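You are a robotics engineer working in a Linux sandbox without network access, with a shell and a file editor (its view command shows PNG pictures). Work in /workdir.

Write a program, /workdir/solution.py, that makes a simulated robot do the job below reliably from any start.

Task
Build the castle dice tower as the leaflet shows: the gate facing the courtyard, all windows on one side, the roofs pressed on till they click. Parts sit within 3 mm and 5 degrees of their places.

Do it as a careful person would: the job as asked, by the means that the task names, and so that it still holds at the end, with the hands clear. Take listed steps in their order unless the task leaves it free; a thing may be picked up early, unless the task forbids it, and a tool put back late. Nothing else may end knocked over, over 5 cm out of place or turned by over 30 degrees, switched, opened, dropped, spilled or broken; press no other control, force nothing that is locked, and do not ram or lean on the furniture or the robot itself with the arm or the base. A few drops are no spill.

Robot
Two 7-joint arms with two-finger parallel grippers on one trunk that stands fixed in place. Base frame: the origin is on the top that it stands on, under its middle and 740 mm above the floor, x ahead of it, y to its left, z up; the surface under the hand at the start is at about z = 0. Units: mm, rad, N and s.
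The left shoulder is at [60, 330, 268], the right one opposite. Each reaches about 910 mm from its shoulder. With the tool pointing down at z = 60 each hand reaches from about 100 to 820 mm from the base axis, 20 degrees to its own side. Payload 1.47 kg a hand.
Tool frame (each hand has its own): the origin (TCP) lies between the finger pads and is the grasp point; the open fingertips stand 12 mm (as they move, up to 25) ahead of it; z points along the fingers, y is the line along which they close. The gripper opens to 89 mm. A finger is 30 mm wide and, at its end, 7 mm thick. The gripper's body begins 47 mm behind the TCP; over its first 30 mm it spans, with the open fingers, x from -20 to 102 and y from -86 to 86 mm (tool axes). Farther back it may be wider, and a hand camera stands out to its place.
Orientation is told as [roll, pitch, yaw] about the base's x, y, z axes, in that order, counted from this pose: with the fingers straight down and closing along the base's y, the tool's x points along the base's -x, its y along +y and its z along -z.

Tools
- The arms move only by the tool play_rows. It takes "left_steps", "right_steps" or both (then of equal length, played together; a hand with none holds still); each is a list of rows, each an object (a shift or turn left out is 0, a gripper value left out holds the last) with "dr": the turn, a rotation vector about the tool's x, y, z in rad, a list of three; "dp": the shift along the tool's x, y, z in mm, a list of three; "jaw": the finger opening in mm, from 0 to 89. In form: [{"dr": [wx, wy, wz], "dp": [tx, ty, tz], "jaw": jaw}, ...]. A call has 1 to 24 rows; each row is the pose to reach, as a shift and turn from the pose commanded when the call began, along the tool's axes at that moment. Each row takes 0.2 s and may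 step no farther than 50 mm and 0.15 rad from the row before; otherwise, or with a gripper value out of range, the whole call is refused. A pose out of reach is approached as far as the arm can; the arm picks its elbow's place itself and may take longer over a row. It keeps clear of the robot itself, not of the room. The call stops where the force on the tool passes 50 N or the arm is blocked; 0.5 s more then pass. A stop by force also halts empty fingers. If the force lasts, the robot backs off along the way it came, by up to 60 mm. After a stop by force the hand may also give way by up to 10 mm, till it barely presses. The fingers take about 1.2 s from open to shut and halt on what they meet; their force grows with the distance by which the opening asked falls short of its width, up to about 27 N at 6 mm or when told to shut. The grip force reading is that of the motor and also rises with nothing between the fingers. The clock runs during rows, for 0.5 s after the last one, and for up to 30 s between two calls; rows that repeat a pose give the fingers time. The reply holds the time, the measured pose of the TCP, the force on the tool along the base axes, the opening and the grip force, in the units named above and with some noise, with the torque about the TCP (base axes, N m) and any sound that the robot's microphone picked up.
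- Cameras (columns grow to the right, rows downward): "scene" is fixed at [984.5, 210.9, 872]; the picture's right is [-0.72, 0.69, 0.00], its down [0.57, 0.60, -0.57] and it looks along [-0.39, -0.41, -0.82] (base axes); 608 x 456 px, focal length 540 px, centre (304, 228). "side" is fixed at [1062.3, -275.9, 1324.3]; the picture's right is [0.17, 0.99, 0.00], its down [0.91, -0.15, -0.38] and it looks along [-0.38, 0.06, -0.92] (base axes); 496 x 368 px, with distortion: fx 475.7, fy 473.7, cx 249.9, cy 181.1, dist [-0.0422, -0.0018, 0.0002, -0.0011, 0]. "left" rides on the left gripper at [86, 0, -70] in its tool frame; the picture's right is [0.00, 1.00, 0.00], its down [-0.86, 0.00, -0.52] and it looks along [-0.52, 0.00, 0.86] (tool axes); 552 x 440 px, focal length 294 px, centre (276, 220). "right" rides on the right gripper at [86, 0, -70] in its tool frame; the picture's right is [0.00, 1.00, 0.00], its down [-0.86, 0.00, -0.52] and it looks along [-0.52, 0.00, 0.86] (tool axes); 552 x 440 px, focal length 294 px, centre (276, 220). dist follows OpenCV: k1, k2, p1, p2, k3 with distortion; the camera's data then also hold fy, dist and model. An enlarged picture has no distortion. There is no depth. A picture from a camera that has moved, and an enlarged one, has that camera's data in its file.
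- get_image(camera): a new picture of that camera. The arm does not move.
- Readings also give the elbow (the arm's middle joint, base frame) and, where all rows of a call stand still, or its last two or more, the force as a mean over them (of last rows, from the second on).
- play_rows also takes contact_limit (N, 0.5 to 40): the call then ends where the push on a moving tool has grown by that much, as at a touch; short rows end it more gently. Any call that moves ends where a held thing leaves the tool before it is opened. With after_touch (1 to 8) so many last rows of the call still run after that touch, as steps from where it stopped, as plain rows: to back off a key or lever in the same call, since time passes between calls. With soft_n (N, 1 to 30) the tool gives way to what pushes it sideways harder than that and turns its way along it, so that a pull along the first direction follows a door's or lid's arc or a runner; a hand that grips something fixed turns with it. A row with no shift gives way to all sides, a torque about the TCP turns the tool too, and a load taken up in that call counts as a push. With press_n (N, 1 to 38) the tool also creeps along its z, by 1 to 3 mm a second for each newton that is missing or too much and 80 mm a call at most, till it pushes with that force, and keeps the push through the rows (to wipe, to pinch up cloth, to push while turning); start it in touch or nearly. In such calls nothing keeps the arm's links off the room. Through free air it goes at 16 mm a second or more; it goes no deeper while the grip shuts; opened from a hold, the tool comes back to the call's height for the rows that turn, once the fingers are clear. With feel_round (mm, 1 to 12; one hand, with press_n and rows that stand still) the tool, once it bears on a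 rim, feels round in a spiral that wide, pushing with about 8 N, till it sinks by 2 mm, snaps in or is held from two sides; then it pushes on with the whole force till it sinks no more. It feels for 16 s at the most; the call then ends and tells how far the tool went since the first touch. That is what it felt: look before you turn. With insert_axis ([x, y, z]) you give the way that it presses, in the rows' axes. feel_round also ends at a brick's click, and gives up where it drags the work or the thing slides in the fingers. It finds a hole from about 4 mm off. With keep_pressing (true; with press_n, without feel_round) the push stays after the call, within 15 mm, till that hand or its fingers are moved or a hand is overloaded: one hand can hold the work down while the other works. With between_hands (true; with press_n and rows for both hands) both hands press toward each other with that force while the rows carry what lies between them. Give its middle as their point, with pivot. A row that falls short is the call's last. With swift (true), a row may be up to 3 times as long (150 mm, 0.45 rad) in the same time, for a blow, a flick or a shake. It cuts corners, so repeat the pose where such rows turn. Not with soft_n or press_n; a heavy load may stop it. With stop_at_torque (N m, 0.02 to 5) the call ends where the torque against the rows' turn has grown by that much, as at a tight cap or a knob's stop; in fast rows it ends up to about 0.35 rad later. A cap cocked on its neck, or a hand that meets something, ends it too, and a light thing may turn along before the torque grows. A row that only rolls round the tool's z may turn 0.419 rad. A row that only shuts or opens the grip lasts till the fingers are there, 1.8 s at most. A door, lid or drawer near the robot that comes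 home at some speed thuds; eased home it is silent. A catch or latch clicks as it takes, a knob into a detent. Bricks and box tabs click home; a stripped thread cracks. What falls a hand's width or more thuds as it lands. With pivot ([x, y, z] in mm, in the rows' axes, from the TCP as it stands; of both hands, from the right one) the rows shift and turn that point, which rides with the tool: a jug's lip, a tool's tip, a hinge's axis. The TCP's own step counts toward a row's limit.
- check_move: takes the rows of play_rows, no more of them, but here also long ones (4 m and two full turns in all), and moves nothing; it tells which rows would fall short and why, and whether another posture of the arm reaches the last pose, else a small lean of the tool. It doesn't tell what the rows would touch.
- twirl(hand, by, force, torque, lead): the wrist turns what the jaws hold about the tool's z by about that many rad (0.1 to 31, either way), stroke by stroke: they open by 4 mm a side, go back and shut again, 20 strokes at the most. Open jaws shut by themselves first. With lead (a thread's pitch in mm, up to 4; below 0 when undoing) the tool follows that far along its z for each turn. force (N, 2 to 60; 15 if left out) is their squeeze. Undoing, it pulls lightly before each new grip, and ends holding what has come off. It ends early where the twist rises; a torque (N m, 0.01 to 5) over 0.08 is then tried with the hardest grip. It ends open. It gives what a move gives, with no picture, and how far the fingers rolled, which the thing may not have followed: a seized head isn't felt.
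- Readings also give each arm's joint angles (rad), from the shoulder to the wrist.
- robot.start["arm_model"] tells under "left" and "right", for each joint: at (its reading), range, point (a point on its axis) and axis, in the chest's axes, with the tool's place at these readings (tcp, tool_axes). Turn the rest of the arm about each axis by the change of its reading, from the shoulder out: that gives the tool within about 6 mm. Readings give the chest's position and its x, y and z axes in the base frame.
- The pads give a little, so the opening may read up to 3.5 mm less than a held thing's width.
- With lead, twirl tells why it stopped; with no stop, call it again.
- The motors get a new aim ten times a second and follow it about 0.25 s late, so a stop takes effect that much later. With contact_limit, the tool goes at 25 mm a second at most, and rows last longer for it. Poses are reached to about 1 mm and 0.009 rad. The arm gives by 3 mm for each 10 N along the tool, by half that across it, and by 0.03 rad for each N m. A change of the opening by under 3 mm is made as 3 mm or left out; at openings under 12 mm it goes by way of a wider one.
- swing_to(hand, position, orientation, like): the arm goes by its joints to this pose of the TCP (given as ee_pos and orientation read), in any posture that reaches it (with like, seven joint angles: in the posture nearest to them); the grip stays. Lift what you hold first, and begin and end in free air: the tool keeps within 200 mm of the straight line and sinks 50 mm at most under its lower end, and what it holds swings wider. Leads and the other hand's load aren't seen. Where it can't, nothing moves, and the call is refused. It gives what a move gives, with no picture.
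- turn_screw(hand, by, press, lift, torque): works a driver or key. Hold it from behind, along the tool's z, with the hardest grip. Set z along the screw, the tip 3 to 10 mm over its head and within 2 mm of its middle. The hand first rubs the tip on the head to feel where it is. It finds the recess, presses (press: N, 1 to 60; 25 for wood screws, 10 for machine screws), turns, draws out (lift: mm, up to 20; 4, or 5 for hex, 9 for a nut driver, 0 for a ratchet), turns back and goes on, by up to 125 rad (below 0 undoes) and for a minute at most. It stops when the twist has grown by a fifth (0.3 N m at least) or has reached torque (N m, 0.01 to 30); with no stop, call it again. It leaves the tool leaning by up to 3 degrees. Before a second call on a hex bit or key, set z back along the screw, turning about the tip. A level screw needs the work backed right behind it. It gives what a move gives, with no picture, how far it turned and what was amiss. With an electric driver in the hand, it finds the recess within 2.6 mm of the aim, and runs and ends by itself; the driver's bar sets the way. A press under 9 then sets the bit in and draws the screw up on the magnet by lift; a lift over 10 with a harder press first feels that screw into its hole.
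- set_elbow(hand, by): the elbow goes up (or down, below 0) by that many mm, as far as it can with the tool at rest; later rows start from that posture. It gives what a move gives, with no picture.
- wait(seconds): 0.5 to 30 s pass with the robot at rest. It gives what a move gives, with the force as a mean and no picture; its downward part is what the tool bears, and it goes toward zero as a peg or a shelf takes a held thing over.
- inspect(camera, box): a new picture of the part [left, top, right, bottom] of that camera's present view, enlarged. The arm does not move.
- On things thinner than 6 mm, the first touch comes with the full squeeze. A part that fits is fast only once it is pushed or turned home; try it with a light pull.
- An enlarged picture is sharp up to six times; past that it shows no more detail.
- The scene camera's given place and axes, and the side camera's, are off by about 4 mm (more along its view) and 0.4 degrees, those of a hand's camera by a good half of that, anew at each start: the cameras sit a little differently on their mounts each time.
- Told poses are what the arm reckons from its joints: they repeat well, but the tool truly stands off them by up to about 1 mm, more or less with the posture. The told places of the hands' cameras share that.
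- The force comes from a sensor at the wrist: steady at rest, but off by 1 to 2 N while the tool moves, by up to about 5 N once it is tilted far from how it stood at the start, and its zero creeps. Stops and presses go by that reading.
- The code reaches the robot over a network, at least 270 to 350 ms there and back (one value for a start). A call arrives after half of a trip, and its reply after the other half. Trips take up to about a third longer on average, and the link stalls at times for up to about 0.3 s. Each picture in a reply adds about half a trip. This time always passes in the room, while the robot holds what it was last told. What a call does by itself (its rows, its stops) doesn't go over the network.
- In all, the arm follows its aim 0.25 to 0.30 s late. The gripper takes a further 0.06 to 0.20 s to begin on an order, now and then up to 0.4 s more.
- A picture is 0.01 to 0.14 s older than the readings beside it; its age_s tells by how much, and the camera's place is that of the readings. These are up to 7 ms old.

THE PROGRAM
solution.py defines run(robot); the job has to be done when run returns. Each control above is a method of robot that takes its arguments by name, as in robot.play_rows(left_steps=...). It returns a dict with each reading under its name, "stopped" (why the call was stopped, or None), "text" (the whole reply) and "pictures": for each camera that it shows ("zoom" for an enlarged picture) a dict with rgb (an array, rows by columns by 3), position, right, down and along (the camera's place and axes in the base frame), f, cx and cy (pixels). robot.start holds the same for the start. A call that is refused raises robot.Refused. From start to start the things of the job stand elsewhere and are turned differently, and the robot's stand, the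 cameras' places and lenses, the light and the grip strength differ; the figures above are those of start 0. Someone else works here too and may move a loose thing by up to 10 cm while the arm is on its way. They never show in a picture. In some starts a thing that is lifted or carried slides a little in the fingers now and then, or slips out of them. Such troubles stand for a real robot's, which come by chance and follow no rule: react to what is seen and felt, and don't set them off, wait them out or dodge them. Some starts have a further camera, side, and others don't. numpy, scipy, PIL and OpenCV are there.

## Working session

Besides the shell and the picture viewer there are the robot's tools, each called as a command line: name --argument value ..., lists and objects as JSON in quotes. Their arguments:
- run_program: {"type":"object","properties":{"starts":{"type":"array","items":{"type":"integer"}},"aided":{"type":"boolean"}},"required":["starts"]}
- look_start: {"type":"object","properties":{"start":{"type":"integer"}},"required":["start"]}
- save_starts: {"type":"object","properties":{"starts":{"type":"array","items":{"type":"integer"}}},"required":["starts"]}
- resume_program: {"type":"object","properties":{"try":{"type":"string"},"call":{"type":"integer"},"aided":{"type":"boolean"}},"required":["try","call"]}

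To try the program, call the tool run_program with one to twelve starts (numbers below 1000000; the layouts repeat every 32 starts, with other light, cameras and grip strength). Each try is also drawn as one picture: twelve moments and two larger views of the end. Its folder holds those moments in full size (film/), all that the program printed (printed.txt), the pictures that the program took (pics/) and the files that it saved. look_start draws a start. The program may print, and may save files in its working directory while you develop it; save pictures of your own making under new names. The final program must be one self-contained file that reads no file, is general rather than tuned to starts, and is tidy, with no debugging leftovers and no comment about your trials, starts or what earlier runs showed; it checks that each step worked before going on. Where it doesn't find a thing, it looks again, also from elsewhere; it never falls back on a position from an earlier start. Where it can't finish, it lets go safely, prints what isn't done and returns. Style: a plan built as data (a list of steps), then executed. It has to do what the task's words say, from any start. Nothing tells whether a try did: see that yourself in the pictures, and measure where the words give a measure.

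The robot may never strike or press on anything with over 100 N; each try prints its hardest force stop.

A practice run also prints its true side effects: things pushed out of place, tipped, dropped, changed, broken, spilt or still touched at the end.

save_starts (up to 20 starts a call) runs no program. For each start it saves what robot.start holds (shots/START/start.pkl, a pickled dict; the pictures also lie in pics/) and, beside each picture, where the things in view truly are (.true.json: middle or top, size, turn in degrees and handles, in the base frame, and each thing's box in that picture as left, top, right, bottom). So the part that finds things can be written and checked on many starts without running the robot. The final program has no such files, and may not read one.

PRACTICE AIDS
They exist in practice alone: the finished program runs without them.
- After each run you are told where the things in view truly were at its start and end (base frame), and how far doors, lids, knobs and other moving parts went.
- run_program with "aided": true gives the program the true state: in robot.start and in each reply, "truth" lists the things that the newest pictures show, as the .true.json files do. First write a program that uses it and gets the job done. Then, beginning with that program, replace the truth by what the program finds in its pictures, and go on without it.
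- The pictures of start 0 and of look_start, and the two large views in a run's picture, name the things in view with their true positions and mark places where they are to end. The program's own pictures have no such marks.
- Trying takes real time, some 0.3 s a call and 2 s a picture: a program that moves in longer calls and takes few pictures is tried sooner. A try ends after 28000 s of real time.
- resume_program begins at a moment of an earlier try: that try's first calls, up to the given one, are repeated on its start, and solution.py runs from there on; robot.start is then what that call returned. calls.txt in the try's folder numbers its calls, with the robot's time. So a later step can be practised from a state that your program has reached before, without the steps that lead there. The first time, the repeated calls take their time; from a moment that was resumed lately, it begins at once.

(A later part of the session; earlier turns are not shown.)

```bash
cd /workdir; echo 107; awk '/#111 /,/#164 /' runs/030_start107/dev.txt | cut -c1-220 | head -130
```

```text
107
    #111 t262 l play_ release<build_in n4  p[ 528.5 -183.3  103.2] F[-0.1  0.7 -0.1] o12.0  
    #113 look 27 confirm
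      follow courtyard q0.96 d[ 0.12  0.11 -0.22] r[ 0. -0. -0.]
      confirm long rampart q0.88 d[-0.43 -0.07 -0.09] r[-0.07  0.08  0.12]
   snapshot 113
== long rampart  left c1.7 tilt 30>30 w4.5 from [650.53  49.65   4.64] h-89.9 l0.1 to [ 596.11 -206.85    7.83] h-109.4 l0.1 (0s)
    #114 t268 l swing move<travel n1  p[650.5  58.9  99.7] F[ 0.3  0.5 -0.5] o12.0  
    #116 look 28 sight
      sight long rampart q0.86 d[ 1.14  0.73 -0.47] r[-0.01 -0.08 -0.11]
      search long rampart 2s 0.89@650,50 0.57@650,42 0.22@678,54L 0.08@669,64 0.07@627,59 0.05@669,72
      seen long rampart [649.79  50.79   4.18] h89.9 l0.1
    #117 t273 l play_ take<fetch n3  p[649.9  59.4  84.6] F[0.2 0.6 0. ] o16.0  
    #118 t277 l play_ take<fetch n13 {'contact_limit': 5} p[649.5  59.6  44.4] F[ 0.2  0.6 -0.1] o16.0  
    #119 t278 l play_ jaw<take n1  p[649.5  59.6  44.3] F[0.1 0.4 0.2] o4.8  
    #120 t280 l play_ fetch<attempt n4  p[649.6  59.5  99.3] F[ 0.2  0.3 -0.1] o5.2  
    #121 t282 l swing move<travel n1  p[ 599.3 -199.3  133.8] F[-0.3  0.7  0.2] o4.8  
    #122 t284 l play_ move<travel n3  p[ 599.9 -197.6  102.5] F[ 0.1  0.3 -0.3] o4.8  
    #124 look 29 mouth_seen
      measure_load long rampart q0.48 d[-2.13 -0.04 -1.29] r[-0.14 -0.05  0.16]
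      wide q0.55 d[-6.23 -0.05  1.01] r[-0.1  10.39  0.08]
      holds d[-4.15 -0.04  0.62] r[-0.28 10.4   0.16] in tool [15.5  -0.04 36.62]
      follow courtyard q0.75 d[-0.19  0.49  0.35] r[ 0.    0.   -0.03]
    #125 t289 l play_ dip_in<build_in n9 {'contact_limit': 4.0} p[ 600.3 -195.4   70.1] F[0.2 0.5 0.1] o4.8  
         rel d[ 0.02 -0.54 18.04] r[-0.24 -0.51  0.06]
    #126 t291 l play_ aim<dip_in n5 {'contact_limit': 4.0} p[ 602.7 -196.5   62.2] F[ 1.2 -0.8  3.2] o4.8  
         rel d[-1.34 -0.47  9.75] r[-4.02  1.91 -0.23]
    #127 t292 l play_ aim<dip_in n3 {'contact_limit': 4.0} p[ 602.8 -194.7   57.3] F[ 4.  -1.2  0.6] o5.2  
         rel d[-3.07 -0.88  4.84] r[-3.89  1.92 -0.23]
    #128 t294 l play_ aim<dip_in n3 {'contact_limit': 4.0} p[ 601.4 -195.    58.3] F[ 4.  -0.2 -0.4] o5.2  
         rel d[-2.29 -2.3   5.86] r[-4.3   1.88  0.13]
    #129 t296 l play_ dip_in<build_in n17 {'contact_limit': 2.0} p[ 601.1 -195.6   57.3] F[1.7 0.  0.9] o5.2  stopped in row 4 (left hand): the force on the tool changed by as much as was asked; the c
         rel d[-1.63 -2.41  4.86] r[-4.3   1.89  0.01]
   in long rampart attempt 0 False d[-1.63 -2.41  4.86] r[-4.3   1.89  0.01]
    #130 t297 l play_ build_in<fetch n4  p[ 600.1 -195.6   68.6] F[0.1 0.2 0.1] o5.2  
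    #131 t299 l play_ build_in<fetch n3 {'contact_limit': 4.0} p[ 600.4 -195.7   67.4] F[0.1 0.7 0. ] o5.2  
    #132 t302 l play_ build_in<fetch n9 {'contact_limit': 4.0} p[ 600.9 -195.5  100.2] F[ 0.6  0.2 -0.1] o5.2  
    #134 look 30 mouth_seen
      measure_load long rampart q0.44 d[-0.06  0.04 -0.22] r[-0.16 -0.46  0.03]
      wide q0.73 d[-4.74 -0.44  0.88] r[-0.41 10.54  0.25]
      holds d[-12.17   0.16  -8.64] r[ 0.44  4.45 -0.32] in tool [30.37  0.07 35.37]
      follow courtyard q0.83 d[-0.18 -2.84  0.27] r[-0.   -0.    0.75]
    #135 t306 l play_ dip_in<build_in n7 {'contact_limit': 4.0} p[ 596.6 -202.8   81.4] F[0.5 1.8 3.4] o4.8  
         rel d[ 0.1   1.14 20.44] r[ 0.18 -0.13 -0.02]
    #136 t308 l play_ aim<dip_in n5 {'contact_limit': 4.0} p[ 595.8 -203.1   81.5] F[0.1 0.7 0.9] o4.8  stopped in row 3 (left hand): the force on the tool changed by as much as was asked; the c
         rel d[ 1.01  2.05 20.6 ] r[ 2.08 -0.6   0.39]
   in long rampart attempt 1 False d[ 1.01  2.05 20.6 ] r[ 2.08 -0.6   0.39]
    #137 t310 l play_ build_in<fetch n4  p[ 594.8 -204.2   92.8] F[-0.1  0.3 -0.1] o4.8  
    #138 t312 l play_ build_in<fetch n6 {'contact_limit': 4.0} p[ 596.5 -203.3   82. ] F[0.  0.5 0.7] o4.8  stopped in row 5 (left hand): the force on the tool changed by as much as was asked; the c
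    #140 look 31 mouth_seen
      measure_load long rampart q0.62 d[ 1.53 -0.    2.15] r[ 0.13  0.85 -0.01]
      wide q0.62 d[-12.42   1.95  18.16] r[ 0.33  4.29 -1.07]
      holds d[ 1.53 -0.    2.15] r[ 0.13  0.85 -0.01] in tool [27.77  0.06 34.91]
      follow courtyard q0.76 d[ 0.37  0.05 -0.25] r[-0.   -0.    0.02]
    #141 t316 l play_ dip_in<build_in n4 {'contact_limit': 4.0} p[ 597.8 -200.7   79.6] F[0.2 0.6 2.1] o4.8  stopped in row 4 (left hand): the force on the tool changed by as much as was asked; the c
         rel d[ 0.    1.11 21.18] r[-0.24 -0.72 -0.16]
   in long rampart attempt 2 False d[ 0.    1.11 21.18] r[-0.24 -0.72 -0.16]
    #142 t317 l play_ build_in<fetch n4  p[ 597.5 -202.    90.9] F[-0.2  0.4 -0.1] o4.8  
    #143 t319 l play_ build_in<fetch n6 {'contact_limit': 4.0} p[ 597.5 -200.8   79.9] F[-0.2  0.6  1.4] o4.8  stopped in row 5 (left hand): the force on the tool changed by as much as was asked; the c
    #145 look 32 mouth_seen
      measure_load long rampart q0.51 d[-1.41  0.02 -0.43] r[ 0.25  1.41 -0.09]
      wide q0.62 d[1.73 0.21 1.79] r[ 0.45  1.27 -0.08]
      holds d[-1.41  0.02 -0.43] r[ 0.25  1.41 -0.09] in tool [29.07  0.09 34.2 ]
      follow courtyard q0.77 d[-0.18 -0.08  0.13] r[-0.   -0.    0.03]
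    #146 t323 l play_ dip_in<build_in n3 {'contact_limit': 4.0} p[ 596.6 -200.5   78.6] F[0.4 1.3 1.9] o4.8  
         rel d[-0.12  0.23 19.7 ] r[ 0.23 -0.45  0.38]
    #147 t325 l play_ aim<dip_in n5 {'contact_limit': 4.0} p[ 597.2 -200.4   77.8] F[0.3 0.9 1.8] o4.8  stopped in row 3 (left hand): the force on the tool changed by as much as was asked; the c
         rel d[-0.    2.1  18.96] r[ 1.97 -0.96  0.16]
   in long rampart attempt 3 False d[-0.    2.1  18.96] r[ 1.97 -0.96  0.16]
    #148 t326 l play_ build_in<fetch n4  p[ 595.9 -200.7   90. ] F[-0.1  0.8  0. ] o4.8  
    #149 t328 l play_ build_in<fetch n6 {'contact_limit': 4.0} p[ 597.9 -201.    78.4] F[0.2 0.9 1.1] o4.8  stopped in row 6 (left hand): the force on the tool changed by as much as was asked; the c
fetch: the long rampart does not go into its place
    #150 t331 l play_ move<travel n7  p[ 596.5 -201.4  228.4] F[0.2 0.4 0. ] o4.8  
    #150 REFUSED swing_to it found no way there; nothing moved
    #150 REFUSED swing_to it found no way there; nothing moved
    #151 t334 l swing move<travel n1  p[ 549.1 -144.7  154.8] F[0.5 0.7 0.2] o4.8  
    #152 t336 l swing move<travel n1  p[520.4 -64.1 125.8] F[ 0.   0.  -0.2] o4.8  
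    #153 t339 l swing move<travel n1  p[472.7  61.3 133.2] F[ 0.1  0.  -0.5] o4.8  
    #154 t340 l play_ move<travel n3  p[472.   60.6 104.1] F[-0.1  0.6  0. ] o4.8  
    #156 look 33 set_down
      measure_load long rampart q0.42 d[-1.24  0.04 -0.5 ] r[ 0.11  1.08 -0.1 ]
      wide q0.55 d[13.54 -0.05 -1.27] r[-0.77 -2.23  0.25]
      holds d[-0.15  0.06 -1.81] r[ 0.1  -2.23 -0.06] in tool [30.49  0.17 35.32]
    #157 t346 l play_ aim<set_down n10 {'contact_limit': 4.0} p[473.7  62.2  65.2] F[ 0.3  0.6 -0.2] o4.8  
    #158 t349 l play_ set_down<attempt n22 {'contact_limit': 2} p[474.2  61.8  56.6] F[0.2 0.9 0.3] o4.8  stopped in row 11 (left hand): the force on the tool changed by as much as was asked; the 
    #159 t350 l play_ jaw<release n1  p[474.2  61.7  56.5] F[0.4 0.4 0. ] o12.0  
    #160 t352 l play_ release<set_down n4  p[473.8  62.  111.9] F[0.1 0.7 0.1] o12.0  
    #161 t354 l swing move<park n1  p[329.8 499.6 330.7] F[0.  0.1 0. ] o12.0  
    #162 t357 r swing move<travel n1  p[ 615.2 -180.3  285. ] F[0.3 0.1 0.8] o28.4  
    #163 t360 r play_ jaw<hover_over n1  p[ 615.3 -178.7  285. ] F[ 0.2 -0.1  1. ] o88.8  
    #165 look 34 check
      follow courtyard q0.95 d[ 0.08 -0.68 -0.22] r[ 0.    0.   -0.17]
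      is_gone long rampart q0.89 d[ 0.35 -0.25  0.01] r[ 0.02 -0.03 -0.1 ]
      is_gone pillar q0.75 d[0.71 0.3  0.16] r[-0.05  0.    0.02]
      is_gone pillar q0.91 d[0.12 0.15 0.07] r[-0.08  0.06  0.42]
   snapshot 165
== long rampart  right c0.0 tilt 0>0 w4.5 from [476.98  63.3    4.  ] h30.0 l0.0 to [ 593.57 -205.48    8.12] h71.2 l0.1 (0s)
    #166 t365 r play_ jaw<approach n1  p[ 615.3 -178.8  284.8] F[0.1 0.1 0.8] o16.8  
    #167 t366 r swing move<travel n1  p[477.1  63.5 102.1] F[ 0.2 -0.7  0.7] o16.8  
    #169 look 35 sight
      sight long rampart q0.94 d[18.74 -0.01  0.35] r[ 0.07 -0.07  0.4 ]
      seen long rampart [493.21  72.66   4.35] h30.4 l0.1
== long rampart  right c0.0 tilt 0>0 w4.5 from [493.21  72.66   4.35] h30.4 l0.1 to [ 593.57 -205.48    8.12] h71.2 l0.1 (0s)
    #170 t370 r swing move<travel n1  p[493.   72.8 102.2] F[ 0.6 -0.7  0.8] o16.8  
    #172 look 36 sight
      sight long rampart q0.95 d[ 0.1  -0.13 -0.03] r[-0.33 -0.04 -0.05]
      seen long rampart [493.36  72.6    4.32] h30.4 l0.3
    #173 t373 r play_ take<fetch n3  p[493.4  72.6  86.9] F[0.  0.  0.9] o16.8  
    #174 t377 r play_ take<fetch n12 {'contact_limit': 5} p[494.   73.   47.2] F[ 0.1 -0.2  0.9] o16.8  
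    #175 t378 r play_ jaw<take n1  p[493.9  73.1  47.1] F[ 0.1 -0.1  0.8] o4.8  
    #176 t380 r play_ fetch<attempt n4  p[493.7  73.1 102.4] F[0.3 0.2 0.8] o4.8  
    #177 t382 r swing move<travel n1  p[ 594.4 -204.9  136.2] F[ 0.1 -0.2  0.4] o4.8  
    #178 t384 r play_ move<travel n3  p[ 593.7 -205.5  105.9] F[0.  0.  0.5] o4.8  
    #180 look 37 mouth_seen
      measure_load long rampart q0.85 d[ 0.45 -0.09 -0.03] r[-0.17  0.06 -0.08]
      holds d[ 0.45 -0.09 -0.03] r[-0.17  0.06 -0.08] in tool [ 0.03  0.09 42.81]
      follow courtyard q0.94 d[0.18 0.4  0.56] r[-0.   -0.    0.12]
    #181 t389 r play_ dip_in<build_in n9 {'contact_limit': 4.0} p[ 594.4 -205.2   74.8] F[ 0.  -0.1  0.8] o4.8  
         rel d[ 0.39  0.37 17.31] r[0.4  0.05 0.12]
    #182 t391 r play_ aim<dip_in n5 {'contact_limit': 4.0} p[ 593.4 -206.2   64.8] F[0.4 0.4 0.5] o4.8  
         rel d[-1.99 -2.06  7.41] r[-3.67  1.52  0.43]
    #183 t394 r play_ dip_in<build_in n18 {'contact_limit': 2.0} p[ 593.3 -206.    58.4] F[0.1 0.  1.3] o4.8  stopped in row 9 (right hand): the force on the tool changed by as much as was asked; the 
         rel d[-1.71 -1.96  1.01] r[-3.73  1.35  0.42]
    #184 t396 r play_ dip_in<build_in n6 {'press_n': 3} p[ 591.9 -204.5   55.9] F[0.  0.7 2.2] o4.8  
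         rel d[-0.75 -0.24 -1.49] r[-3.84  1.35  0.31]
    #185 t398 r play_ dip_in<build_in n6 {'press_n': 3} p[ 592.  -203.7   54.5] F[1.1 0.4 1.8] o4.8  
         rel d[ 0.12 -0.12 -2.89] r[-3.9   1.25  0.08]
    #186 t401 r play_ dip_in<build_in n10 {'press_n': 4} p[ 594.5 -205.6   50.9] F[-0.4  0.   3.8] o4.8  
         rel d[ 0.01 -0.19 -6.59] r[-0.    0.05  0.01]
   in long rampart attempt 0 True d[ 0.01 -0.19 -6.59] r[-0.    0.05  0.01]
    #187 t402 r play_ jaw<release n1  p[ 594.2 -205.3   49.6] F[0.6 0.2 0.8] o12.0  
```

```bash
cd /workdir; echo 110; awk '/#277 /,/#286 /' runs/030_start110/dev.txt | cut -c1-260 | head -40; echo 51; awk '/#182 /,/#198 /' runs/030_start51/dev.txt | cut -c1-220 | head -40; echo 101;  awk '/#152 /,/#168 /' runs/030_start101/dev.txt | cut -c1-220 | head -40
```

```text
110
    #277 t599 r play_ release<build_in n4  p[ 409.4 -190.   240.6] F[ 0.  -0.4  0.3] o29.2  
    #279 look 51 confirm
      follow crown q0.85 d[-0.08 -0.22 -0.05] r[-0.   -0.    0.07]
      confirm roof q0.75 d[-0.02  0.2   0.11] r[ 0.09 -0.07 -2.03]
   snapshot 279
== roof  right c1.2 tilt 7>7 w21 from [185.79 213.73   4.01] h-0.8 l0.1 to [ 433.8  -136.23  180.85] h50.7 l0.2 (1s)
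    #280 t606 r play_ move<travel n7  p[ 409.7 -190.6  390.4] F[ 0.4 -0.3  0.2] o29.2  
    #280 REFUSED swing_to it found no way there; nothing moved
    #281 t609 r swing move<travel n1  p[335.7  -5.9 242.5] F[ 0.  -0.1  0.2] o29.2  
    #281 REFUSED swing_to it found no way there; nothing moved
    #282 t611 r swing move<travel n1  p[285.4  92.9 200.4] F[ 0.1  0.1 -0.2] o29.2  
    #282 REFUSED swing_to it found no way there; nothing moved
    #283 t613 r swing move<travel n1  p[245.4 151.4 190.3] F[ 0.1 -0.1  0. ] o29.2  
    #283 REFUSED swing_to it found no way there; nothing moved
fetch: it found no way there; nothing moved
    #284 t616 r swing move<travel n1  p[504.  -44.3 285.5] F[0.  0.2 0.3] o29.2  
    #285 t618 r play_ jaw<hover_over n1  p[503.9 -44.6 285.3] F[0.  0.  0.1] o88.8  
    #287 look 52 check
      follow courtyard q0.82 d[1.27 0.24 0.13] r[0.   0.   0.08]
      is_gone roof q0.78 d[0.36 1.17 0.25] r[-0.02 -0.02  0.  ]
      is_gone roof q0.75 d[ 0.38  0.12 -0.89] r[-0.01 -0.02 -0.  ]
      is_gone pillar q0.82 d[ 0.4  -0.07 -0.  ] r[0.01 0.02 1.03]
      is_gone long rampart q0.94 d[ 0.29 -0.03 -0.01] r[-0.02  0.01  0.06]
      is_gone short rampart q0.80 d[0.4  0.12 0.03] r[ 0.01  0.03 -0.17]
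      is_gone long rampart q0.85 d[0.18 0.   0.02] r[-0.03  0.01  0.09]
      is_gone pillar q0.81 d[-0.24  0.02  0.17] r[-0.02  0.   -0.01]
   snapshot 287
== roof  right c1.5 tilt 8>8 w21 from [185.79 213.73   4.01] h14.2 l0.1 to [ 434.48 -135.11  180.98] h-144.2 l0.2 (2s)
    #288 t624 r play_ jaw<approach n1  p[503.9 -44.6 285.3] F[0.1 0.  0.3] o33.1  
    #289 t629 r swing move<travel n1  p[ 331.2 -499.1  330. ] F[0.1 0.  0.1] o33.1  
    #290 t633 r swing move<travel n1  p[ 444.5 -165.   274.5] F[0.3 0.  0.1] o33.1  
    #291 t636 r swing move<travel n1  p[187.1 213.7  85.8] F[ 0.  -0.1  0.1] o33.1  
    #293 look 53 sight
      sight roof q0.80 d[-2.1  -0.75  0.53] r[-0.02  0.14  0.59]
      search roof 1s 0.81@184,213 0.24@176,213L 0.19@182,217L 0.18@184,209L 0.17@179,209L 0.17@178,216L
      seen roof [183.68 213.01   4.07] h-0.3 l0.2
    #294 t641 r play_ take<fetch n3  p[183.9 213.5  71.4] F[0.2 0.2 0.3] o33.1  
    #295 t644 r play_ take<fetch n13 {'contact_limit': 5} p[184.7 213.   30.8] F[ 0.  -0.2  1. ] o33.1  
    #296 t646 r play_ jaw<take n1  p[184.9 213.   31.3] F[ 1.1 -0.5  1.4] o20.8  
    #297 t648 r play_ fetch<attempt n4  p[184.7 213.2  85.4] F[ 0.2 -0.2  0. ] o20.8  
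51
    #182 t374 r play_ release<build_in n4  p[514.8  52.6 179.9] F[-0.1 -0.3  0. ] o64.0  
    #184 look 32 confirm
      follow gatehouse q0.91 d[-0.33 -0.07 -0.19] r[ 0.    0.   -0.14]
      confirm beige storey q0.97 d[ 0.39  0.01 -0.24] r[0.15 0.06 0.01]
   snapshot 184
== purple storey  right c0.0 tilt 0>0 w56 from [ 636.71 -137.63    5.18] h136.4 l0.2 to [515.32  53.49 103.96] h-135.2 l0.0 (0s)
    #185 t378 r swing move<travel n1  p[ 637.  -137.9  112.2] F[-0.1 -0.1  0.1] o64.0  
    #187 look 33 sight
      sight purple storey q1.00 d[ 0.36 -0.78 -1.31] r[-0.11 -0.03 -0.25]
      seen purple storey [ 636.99 -136.83    3.86] h136.1 l0.1
    #188 t382 r play_ take<fetch n3  p[ 636.8 -136.6   94.7] F[-0.2 -0.1  0.3] o68.0  
    #189 t385 r play_ take<fetch n12 {'contact_limit': 5} p[ 636.7 -136.1   55.9] F[ 0.1 -0.3  0.3] o68.0  
    #190 t387 r play_ jaw<take n1  p[ 636.8 -136.1   56. ] F[-0.2 -0.2  0.5] o0.0  
    #191 t389 r play_ jaw<take n1  p[ 636.8 -136.1   55.9] F[-0.1 -0.2  0.4] o67.7  
    #192 t390 r play_ take<fetch n4  p[ 636.8 -136.3  111.4] F[ 0.2 -0.1  0.1] o67.7  
fetch: the fingers did not get hold of the purple storey
    #193 t393 r swing move<travel n1  p[445.3 -14.7 289.9] F[ 0.  -0.3  0.5] o67.7  
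    #194 t395 r play_ jaw<hover_over n1  p[444.5 -14.2 290.1] F[-0.1 -0.3  0.6] o88.8  
    #196 look 34 check
      follow courtyard q0.91 d[ 0.14 -0.41 -0.07] r[ 0.    0.   -0.05]
      is_gone beige storey q0.99 d[-0.26  0.28  0.06] r[-0.    0.68  0.08]
      is_gone long rampart q0.93 d[0.25 0.01 0.21] r[0.05 0.01 0.1 ]
      is_gone pillar q0.78 d[-0.29  0.16  0.11] r[-0.01  0.03  0.02]
      is_gone long rampart q0.89 d[ 0.39 -0.01 -0.16] r[-0.03  0.01  0.  ]
      is_gone pillar q0.80 d[ 0.09 -0.3   0.09] r[ 0.03  0.05 -0.5 ]
      is_gone short rampart q0.91 d[-0.57 -0.21 -0.14] r[-0.    0.08 -0.06]
    #197 t400 r swing move<travel n1  p[ 622.  -140.8  290.1] F[ 0.  -0.5  0.9] o88.4  
    #199 look 35 overview
      is_gone orange tray q0.97 d[-0.55 -0.81 -2.36] r[ 0.05 -0.17 -0.  ]
      is_gone crown q0.82 d[0.37 0.05 0.64] r[-0.   -0.07 -0.06]
      candidates purple storey q0.00 d[-0.41  0.93 -0.01] r[-0.    0.01  3.01]
      search purple storey 1s 0.99@703,-190 0.68@715,-209L 0.67@715,-209L 0.66@690,-169L 0.69@703,-191L 0.45@728,-173L
      seen purple storey [ 702.95 -190.45    4.63] h122.2 l0.0
   snapshot 199
== purple storey  right c0.3 tilt 7>8 w56 from [ 702.95 -190.45    4.63] h122.2 l0.0 to [514.98  53.64 103.89] h-135.2 l0.0 (0s)
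    #200 t405 r play_ jaw<approach n1  p[ 622.6 -142.3  290.1] F[-0.1 -0.5  0.6] o67.7  
    #201 t406 r swing move<travel n1  p[ 702.  -191.4  111. ] F[0.7 0.  0.4] o67.7  
    #203 look 36 sight
      sight purple storey q1.00 d[-0.08 -0.13 -0.75] r[ 0.04  0.04 -0.14]
      seen purple storey [ 703.1  -190.45    3.88] h122.1 l0.0
101
    #152 t336 r play_ release<build_in n4  p[ 592.4 -130.8  123.6] F[-0.1 -0.5 -0.3] o64.1  
    #154 look 27 confirm
      follow courtyard q0.99 d[0.14 0.26 0.16] r[0.   0.   0.04]
      confirm gatehouse q0.96 d[ 0.29  0.23 -0.1 ] r[ 0.02  0.13 -0.1 ]
   snapshot 154
== beige storey  right c0.0 tilt 0>0 w56 from [ 618.02 -557.3     4.01] h93.1 l0.0 to [ 592.95 -129.55   60.68] h-149.4 l0.1 (0s)
    #155 t341 r swing move<travel n1  p[ 617.5 -557.7  110.8] F[ 0.3 -0.4  0.2] o64.1  
    #157 look 28 sight
      sight beige storey q1.00 d[ 0.13 -0.08 -1.  ] r[ 0.11  0.04 -0.05]
      seen beige storey [ 618.09 -557.17    2.36] h93.0 l0.1
    #158 t345 r play_ take<fetch n3  p[ 619.4 -556.8   93.5] F[ 0.1 -0.6 -0.1] o68.0  
    #159 t348 r play_ take<fetch n13 {'contact_limit': 5} p[ 617.4 -556.6   53.3] F[ 0.2  0.  -0.1] o68.0  
    #160 t350 r play_ jaw<take n1  p[ 617.3 -556.7   53.4] F[ 0.1 -0.3  0.1] o0.0  
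    #161 t352 r play_ jaw<take n1  p[ 617.3 -556.7   53.3] F[ 0.  -0.4  0.2] o68.4  
    #162 t354 r play_ take<fetch n4  p[ 617.8 -557.2  108.7] F[ 0.4 -0.4  0. ] o68.4  
fetch: the fingers did not get hold of the beige storey
    #163 t357 r swing move<travel n1  p[ 576.1 -154.2  285.5] F[ 0.2 -0.5 -0.1] o68.4  
    #164 t360 r play_ jaw<hover_over n1  p[ 575.1 -153.6  285.4] F[ 0.3 -0.4 -0.2] o88.9  
    #166 look 29 check
      follow courtyard q0.96 d[ 0.64 -0.12  0.08] r[-0.   -0.   -0.07]
      is_gone long rampart q0.93 d[0.02 0.01 0.24] r[ 0.04 -0.07 -0.02]
      is_gone long rampart q0.99 d[-0.01  0.17  0.46] r[-0.04  0.06 -0.  ]
      is_gone short rampart q0.92 d[ 0.29 -0.3  -0.08] r[-0.    0.05  0.1 ]
      is_gone pillar q0.82 d[-0.14  0.09  0.08] r[ 0.02 -0.01 -0.47]
      is_gone gatehouse q1.00 d[-0.18 -0.17  0.44] r[-0.17 -0.02 -0.02]
      is_gone pillar q0.87 d[0.13 0.42 0.22] r[-0.01 -0.   -0.58]
    #167 t364 r swing move<travel n1  p[ 603.8 -552.9  290.8] F[-0.2 -0.7 -0.4] o88.9  
    #169 look 30 overview
      is_gone orange tray q0.93 d[ 0.01  0.91 -3.56] r[-0.02  0.04 -0.07]
      is_gone purple storey q0.96 d[ 0.41 -0.21 -0.07] r[-0.04 -0.05  0.12]
      is_gone crown q0.80 d[ 0.06  0.6  -0.13] r[ 0.   -0.04  0.11]
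      candidates beige storey q0.07 d[ 0.67 -0.31  0.02] r[-0.   -0.    2.07]
      search beige storey 2s 0.95@563,-534 0.95@563,-534 0.71@563,-534L 0.70@563,-534L 0.56@561,-511L 0.50@542,-536L
      seen beige storey [ 563.31 -534.39    3.57] h94.9 l0.1
   snapshot 169
== beige storey  right c0.0 tilt 0>0 w56 from [ 563.31 -534.39    4.05] h94.9 l0.1 to [ 592.38 -129.85   60.76] h-149.5 l0.1 (0s)
    #170 t370 r play_ jaw<approach n1  p[ 603.6 -551.2  290.7] F[-0.1 -0.8 -0.1] o68.0  
    #171 t372 r swing move<travel n1  p[ 562.6 -534.3  110. ] F[ 0.3  0.  -0.2] o68.0  
    #173 look 31 sight
      sight beige storey q0.96 d[ 0.2   0.35 -1.17] r[ 0.09 -0.07  0.03]
```

```bash
cd /workdir; cat src/b_shapes.py
```

```text
# ------------------------------------------------------------------ models of the things

class Shape:
    """Convex solids, with the edges that a camera can see on them."""

    def __init__(self, colour=None, turns=1, lying=()):
        self.colour = colour
        self.turns = turns  # how often its edges look the same in a full turn; 0 for a round thing
        self.rests = [np.eye(4)] + [frame(pitch=p * DEG, roll=r * DEG) for p, r in lying]
        self.steady = self.rests[:2]  # the ways in which it may be set down
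        self.solids, self.edges, self.flanks, self.pinches, self.nips = [], [], [], [], []
        self.painted = self.solids  # the solids that bear its colour
        self.ramp = self.window = self.holder = self.marks = None
        self.sway = 0.0  # how far it may lean where it stands
        self.period = 0.0  # the step at which its edges repeat along x
        self.sketches = {}

    def outline(self, points, closed=True):
        points = [np.array(p, float) for p in points]
        self.edges += zip(points, points[1:] + points[:1] if closed else points[1:])

    def rectangle(self, x0, x1, y0, y1, z):
        self.outline([(x0, y0, z), (x1, y0, z), (x1, y1, z), (x0, y1, z)])

    def uprights(self, x0, x1, y0, y1, z0, z1):
        for x, y in product((x0, x1), (y0, y1)):
            self.outline([(x, y, z0), (x, y, z1)], closed=False)

    def block(self, x0, x1, y0, y1, z0, z1):
        self.solids.append(np.array(list(product((x0, x1), (y0, y1), (z0, z1))), float))

    def box(self, x0, x1, y0, y1, z0, z1, rims=None):
        self.block(x0, x1, y0, y1, z0, z1)
        self.uprights(x0, x1, y0, y1, z0, z1)
        for z in (z0, z1) if rims is None else rims:
            self.rectangle(x0, x1, y0, y1, z)

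    @staticmethod
    def circle(x, y, z, radius, count=20):
        angles = np.arange(count) * 2 * np.pi / count
        return np.c_[x + radius * np.cos(angles), y + radius * np.sin(angles), np.full(count, z)]

    def ring(self, x, y, z, radius):
        count = int(np.clip(4 * radius, 10, 32))
        self.outline(self.circle(x, y, z, radius * (1 + (np.pi / count) ** 2 / 3), count))

    def cone(self, x, y, z0, r0, z1, r1):
        self.solids.append(np.r_[self.circle(x, y, z0, r0), self.circle(x, y, z1, r1)])
        self.flanks.append((x, y, z0, r0, z1, r1))

    def pinch(self, point, yaw, width, depths, offsets=(0, -5, 5, -9, 9), cost=0.0):
        """A place to take it by, across y turned by `yaw`; the fingertips go one of the depths past the point."""
        self.pinches.append((frame(point, yaw * DEG), width, depths, offsets, cost))

    def nip(self, point, yaw, width, cost=0.0):
        """A place to take it by its edges when it lies flat; from a cost of 2 on, it leaves no room for a second hand."""
        self.nips += [(frame(point) @ inv(rest) @ frame(yaw=yaw * DEG), width, cost) for rest in self.rests[1:]]

    @cached_property
    def corners(self):
        return np.concatenate(self.solids)

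    @cached_property
    def wires(self):
        """Points along all its edges."""
        return np.concatenate([np.linspace(a, b, int(norm(b - a) / 8) + 2) for a, b in self.edges])

    @cached_property
    def middle(self):
        return (self.corners.min(0) + self.corners.max(0)) / 2

    @cached_property
    def radius(self):
        return norm(self.corners - self.middle, axis=1).max()

    @cached_property
    def planes(self):
        """For each solid, its faces as rows [normal, offset]; inside is below zero."""
        return [np.unique(ConvexHull(s).equations.round(4), axis=0) for s in self.solids]

    @cached_property
    def planted(self):
        """The part as it shows when it stands in its holder."""
        shape = Shape(self.colour)
        shape.solids, shape.edges = self.solids + self.holder.solids, self.edges + self.holder.edges
        shape.flanks = self.flanks
        return shape

    def looks(self, pose):
        return self.planted if self.holder and lean(pose) < 0.2 else self

    def stood(self, pose, level):
        """The pose raised or lowered till the thing touches the level."""
        return shifted(pose, (level - apply(pose, self.corners)[:, 2].min()) * UP)

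    def farthest(self, one, other):
        """How far any corner moves between two poses."""
        return norm(apply(one, self.corners) - apply(other, self.corners), axis=1).max()

    def surroundings(self, pose, margin):
        corners = apply(pose, self.corners)
        return np.concatenate([corners + step for step in margin * np.r_[np.eye(3)[:2], -np.eye(3)[:2]]])

    def hides(self, points, eye):
        hidden = np.zeros(len(points), bool)
        for planes in self.planes:
            depth = -(points @ planes[:, :3].T + planes[:, 3]) - 0.06
            rate = (eye - points) @ planes[:, :3].T + 1e-9
            enter = np.where(rate < 0, depth / rate, 0).max(1)
            leave = np.where(rate > 0, depth / rate, 1).min(1)
            hidden |= np.maximum(enter, 0) < np.minimum(leave, 1)
        return hidden

    def distance(self, points):
        """A lower bound on the distance of the points from the thing."""
        return np.min([(points @ p[:, :3].T + p[:, 3]).max(-1) for p in self.planes], axis=0)

    def samples(self, eye, spacing):
        """Points on the edges and outlines that show from the eye, and their directions."""
        lines = list(self.edges)
        for x, y, z0, r0, z1, r1 in self.flanks:
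            dx, dy, dz = eye - (x, y, z0)
            cosine = (r0 - dz * (r0 - r1) / (z1 - z0)) / max(np.hypot(dx, dy), 1e-6)
            if abs(cosine) < 1:
                for a in np.arctan2(dy, dx) + np.array([1, -1]) * np.arccos(cosine):
                    lines.append([(x + r * np.cos(a), y + r * np.sin(a), z) for r, z in ((r0, z0), (r1, z1))])
        lines = np.array(lines, float)
        spans = lines[:, 1] - lines[:, 0]
        lengths = norm(spans, axis=1)
        counts = np.maximum(1, np.round(lengths / spacing)).astype(int)
        which = np.repeat(np.arange(len(lines)), counts)
        along = np.concatenate([(np.arange(n) + 0.5) / n for n in counts])
        points = lines[which, 0] + spans[which] * along[:, None]
        seen = ~self.hides(points, eye)
        return points[seen], (spans / lengths[:, None])[which][seen]

    def sketch(self, eye):
        """Some sixty samples as they show from about the eye's direction."""
        direction = tuple(np.round(6 * (eye - self.middle) / norm(eye - self.middle)))
        if direction not in self.sketches:
            points, directions = self.samples(self.middle + 60 * np.array(direction), self.radius / 10)
            some = np.linspace(0, len(points) - 1, min(60, len(points))).astype(int)
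            self.sketches[direction] = points[some], directions[some]
        return self.sketches[direction]


SOCKET_DEPTH = 6.0  # how far a part goes into the courtyard or the storey under it
COURT_TOP = 14.0
TRAY_FLOOR = 4.0
TOWER_X, PILLAR_X, RAMPART_X, SIDE_Y = -64.0, 81.0, 19.0, 36.0
PEG_XY, TURRET_TOP = 22.0, 33.6


def courtyard_shape():
    shape = Shape("felt")
    shape.block(-100, 100, -50, 50, 0, COURT_TOP)
    shape.rectangle(-100, 100, -50, 50, COURT_TOP)
    shape.rectangle(-34, 70, -31, 31, COURT_TOP + 0.2)
    holes = [(TOWER_X, 0, 24.85, 24.85), (PILLAR_X, 0, 2.58, 23.2)]
    for y in (-SIDE_Y, SIDE_Y):
        holes += [(RAMPART_X, y, 48.25, 2.58), (PILLAR_X, y, 9.18, 9.18)]
    for x, y, a, b in holes:
        shape.rectangle(x - a, x + a, y - b, y + b, COURT_TOP)
    shape.painted = [np.array(list(product((-34, 70), (-31, 31), (COURT_TOP,))), float)]
    return shape


def storey_shape(colour, height, ramp):
    """`ramp` gives x and z of the two ends of the green ramp inside."""
    shape = Shape(colour, turns=4, lying=[(90, 0), (180, 0)])
    shape.box(-27.83, 27.83, -27.83, 27.83, SOCKET_DEPTH, height)
    shape.block(-24.5, 24.5, -24.5, 24.5, 0, SOCKET_DEPTH)
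    for half, z in ((24.98, height), (24.5, 0)):
        shape.rectangle(-half, half, -half, half, z)
    walls = Shape()
    for a, b in ((-28, -25), (25, 28)):
        walls.block(a, b, -28, 28, SOCKET_DEPTH, height)
        walls.block(-28, 28, a, b, SOCKET_DEPTH, height)
    shape.painted = walls.solids
    shape.ramp = np.array(ramp, float)
    shape.pinch((0, 0, height - 9), 90, 56, (9,))
    shape.pinch((0, 0, height - 7), 0, 56, (6,), cost=0.8)
    shape.window = np.array(list(product((-4, 0, 4), (-28.5,), height - np.array([19, 23, 27]))))
    return shape


def crown_shape():
    shape = Shape("stone", turns=4, lying=[(90, 0), (180, 0)])
    wall = Shape()
    inner, outer = 25.09, 27.87
    wall.block(-PEG_XY, PEG_XY, inner, outer, SOCKET_DEPTH, 22)
    wall.box(-4.92, 4.92, inner, outer, 22, 27.93, rims=[27.93])
    wall.outline([(-16, outer, SOCKET_DEPTH), (16, outer, SOCKET_DEPTH)], closed=False)
    for y, side in product((inner, outer), (-1, 1)):
        wall.outline([(5 * side, y, 22), (15 * side, y, 22)], closed=False)
    for k in range(4):
        turn = frame(yaw=k * np.pi / 2)
        shape.solids += [apply(turn, s) for s in wall.solids]
        shape.edges += [apply(turn, e) for e in wall.edges]
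        x, y, _ = apply(turn, (PEG_XY, PEG_XY, 0))
        shape.cone(x, y, SOCKET_DEPTH, 7.8, TURRET_TOP, 7.8)
        shape.cone(x, y, TURRET_TOP, 4, 39.04, 4)
        for z, radius in ((TURRET_TOP, 7.8), (39.04, 4), (40.06, 3)):
            shape.ring(x, y, z, radius)
    shape.painted = list(shape.solids)
    shape.block(-24.5, 24.5, -24.5, 24.5, 0, SOCKET_DEPTH)
    shape.pinch((0, 0, 16), 0, 56, (7,), offsets=(0,))
    return shape


def pillar_shape():
    shape = Shape("stone", turns=4, lying=[(87.8, 0), (180, 0)])
    shape.box(-8.8, 8.8, -8.8, 8.8, 0.15, 29.85, rims=[0.15])
    shape.box(-9.98, 9.98, -9.98, 9.98, 29.85, 44)
    shape.rectangle(-2.67, 2.67, -2.67, 2.67, 44)
    shape.pinch((0, 0, 37), 0, 20, (7, 4))
    return shape


def rampart_shape(half, merlons):
    shape = Shape("tan", turns=2, lying=[(0, 90)])
    merlon, sill, face = 9.85, 28.25, 2.43
    shape.box(-half, half, -face, face, 0, sill, rims=[0])
    shape.period = (2 * half - merlon) / (merlons - 1)
    for k in range(merlons):
        x = k * shape.period - half
        shape.box(x, x + merlon, -face, face, sill, 34, rims=[34])
        if k:
            shape.rectangle(x - shape.period + merlon, x, -face, face, sill)
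    shape.pinch((0, 0, 24), 0, 4.5, (6,))
    for x in np.linspace(-1, 1, 7) * (half - 10):
        shape.nip((x, 0, 17), 0, 34, cost=0.0 if abs(x) > 35 else 2 + abs(x) / 50)
    for z in (17, 11, 23) if half < 35 else ():
        shape.nip((0, 0, z), 90, 2 * half, cost=abs(z - 17) / 12)
    shape.holder = Shape()
    shape.holder.block(-half - 3.8, half + 3.8, -5.2, 5.2, 0, 6)
    return shape


def roof_shape():
    shape = Shape("blue", turns=0, lying=[(116.8, 0)])
    profile = [(0, 9.92), (0.52, 10.42), (8.02, 10.42), (25.93, 1.21)]
    for low, high in zip(profile, profile[1:]):
        shape.cone(0, 0, *low, *high)
    for z, radius in profile + [(0, 4.66)]:
        shape.ring(0, 0, z, radius)
    shape.pinch((0, 0, 4.5), 0, 21, (2.5, 4), offsets=(0, -2, 2))
    shape.pinch((0, 0, 4.5), 0, 21, (2.5,), offsets=(-7, 7), cost=0.5)
    return shape


def pennant_shape(colour):
    shape = Shape(colour, lying=[(0, 90), (0, -90)])
    shape.cone(0, 0, 0.8, 2.39, 51, 2.39)
    shape.solids.append(np.r_[shape.circle(0, 0, 0, 1.5), shape.circle(0, 0, 52, 1.5)])
    for z, radius in ((0.8, 2.39), (51, 2.39), (52, 1.5)):
        shape.ring(0, 0, z, radius)
    flag = [(2, 33.1), (21.87, 36.7), (21.87, 46.37), (2, 49.67)]
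    sides = [[(x, y, z) for x, z in flag] for y in (-1.36, 1.36)]
    shape.solids.append(np.concatenate(sides))
    for side in sides:
        shape.outline(side, closed=False)
    for k in (1, 2):
        shape.outline([side[k] for side in sides], closed=False)
    shape.sway, shape.steady, shape.rests[0] = 0.04, shape.rests[1:], frame(pitch=0.05)
    shape.pinch((5, 0, 43), 0, 4.7, (7,), offsets=(0, -5, 5))
    for z, cost in ((11, 0.0), (6, 0.3), (15, 0.3)):
        shape.nip((0, 0, z), 90, 4.7, cost)
    shape.nip((9.8, 0, 42), 90, 24.3, cost=2.5)
    shape.holder = Shape()
    shape.holder.cone(0, 0, 0, 6.8, 13, 6.8)
    shape.holder.ring(0, 0, 13, 2.39)
    return shape


def tray_shape(colour):
    shape = Shape(colour, turns=2)
    for a, b in ((-132, -128), (128, 132)):
        shape.block(-145, 145, a, b, 0, 10)
        shape.block(a + np.sign(a) * 13, b + np.sign(a) * 13, -132, 132, 0, 10)
    shape.block(-145, 145, -132, 132, 0, TRAY_FLOOR - 0.5)
    for side in (-1, 1):
        shape.outline([(-130, 131 * side, 10), (130, 131 * side, 10)], closed=False)
        shape.outline([(144 * side, -117, 10), (144 * side, 117, 10)], closed=False)
    return shape


def leaflet_shape(ridge, back, printed):
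    """A tent whose front rises from the y axis to the ridge (x, z), and whose back comes down at x = `back`."""
    def front(across, up):
        return np.array([(v * ridge[0], u, v * ridge[1]) for u, v in product(across, np.divide(up, norm(ridge)))])

    shape, across, length = Shape(), np.linspace(-200, 200, 9), norm(ridge)
    shape.solids.append(np.r_[front((-211, 211), (0, length)), [(back, u, 0) for u in (-211, 211)]])
    paper = np.r_[front(across, np.linspace(100, length - 12, 4)), front(across[:5], (8, 45)), front(across[5:], (5,))]
    shape.marks = [
        ("paper", 1.0, paper),
        ("paper", -0.5, front((-223, 223), np.linspace(20, length - 12, 6))),
        ("dark", 0.7, front((70, 100, 155, 185), (20, 73))) if printed else ("mat", -0.2, paper),
        ("mat", 0.7, np.array([(10, u, 0) for u in across])),
    ]
    return shape


def headroom_shape():
    """The room that anything on the table may take up."""
    shape = Shape()
    shape.block(200, 900, -900, 900, 0, 265)
    return shape


def stand_shape():
    """The feet of the arms, and the post between them."""
    shape = Shape()
    shape.block(-300, 70, -60, 60, 0, 110)
    shape.block(-300, 25, -30, 30, 0, 900)
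    for y in (-330, 330):
        shape.cone(60, y, 0, 70, 190, 70)
    return shape


def column_shape():
    """The room that a parked arm takes up over its foot."""
    shape = Shape()
    shape.cone(0, 0, 0, 78, 215, 78)
    shape.cone(0, 0, 215, 123, 620, 123)
    return shape


def fingertip(opening):
    """How far the fingers reach past the TCP; they swing on links of 55 mm."""
    return np.sqrt(55 ** 2 - (opening / 2 - 9) ** 2) - 30.04


@lru_cache(None)
def fingers_shape(opening):
    """The fingers and knuckles, in the tool's frame."""
    shape, y, z = Shape(), opening / 2, fingertip(opening)
    for side in (-1, 1):
        shape.block(-16, 16, side * y, side * (y + 7), z - 39, z)
        shape.block(-10, 10, side * y, side * (y + 14), z - 50, z - 12)
        shape.block(-19, 19, side * (y + 3), side * (y + 32), -75, z - 39)
    return shape


def pads_shape(opening):
    """The sharp edges of the finger pads, in the tool's frame."""
    shape, y, z = Shape(), opening / 2, fingertip(opening)
    shape.block(-1, 1, -1, 1, -1, 1)
    lines = [[(-10, y, z - 0.55), (10, y, z - 0.55)], [(-9, y, z - 37.74), (9, y, z - 37.74)],
             [(16, y + 6.83, z - 11), (16, y + 6.83, z - 2)]]
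    lines += [[(x, y, z - 32), (x, y, z - 5)] for x in (-14.53, 14.53)]
    lines += [[(16, y + 3, z - back), (16, y + 6.2, z - back)] for back in (1.73, 39.1)]
    shape.edges = [np.array(line) * (1, side, 1) for line in lines for side in (-1, 1)]
    return shape


SHAPES = {
    "courtyard": courtyard_shape(),
    "pillar": pillar_shape(),
    "long rampart": rampart_shape(47.75, 6),
    "short rampart": rampart_shape(22.87, 3),
    "gatehouse": storey_shape("stone", 60, [(-25, 50.7), (21, 7.5)]),
    "beige storey": storey_shape("tan", 48, [(-1.8, 17), (25, 38.5)]),
    "purple storey": storey_shape("purple", 48, [(-25, 38.5), (1.8, 17)]),
    "crown": crown_shape(),
    "roof": roof_shape(),
    "red pennant": pennant_shape("red"),
    "yellow pennant": pennant_shape("yellow"),
    "orange tray": tray_shape("orange"),
    "white tray": tray_shape("white"),
}
LEAFLETS = [leaflet_shape((-151, 262), -300, printed=True), leaflet_shape((-42, 170), -265, printed=False)]
```

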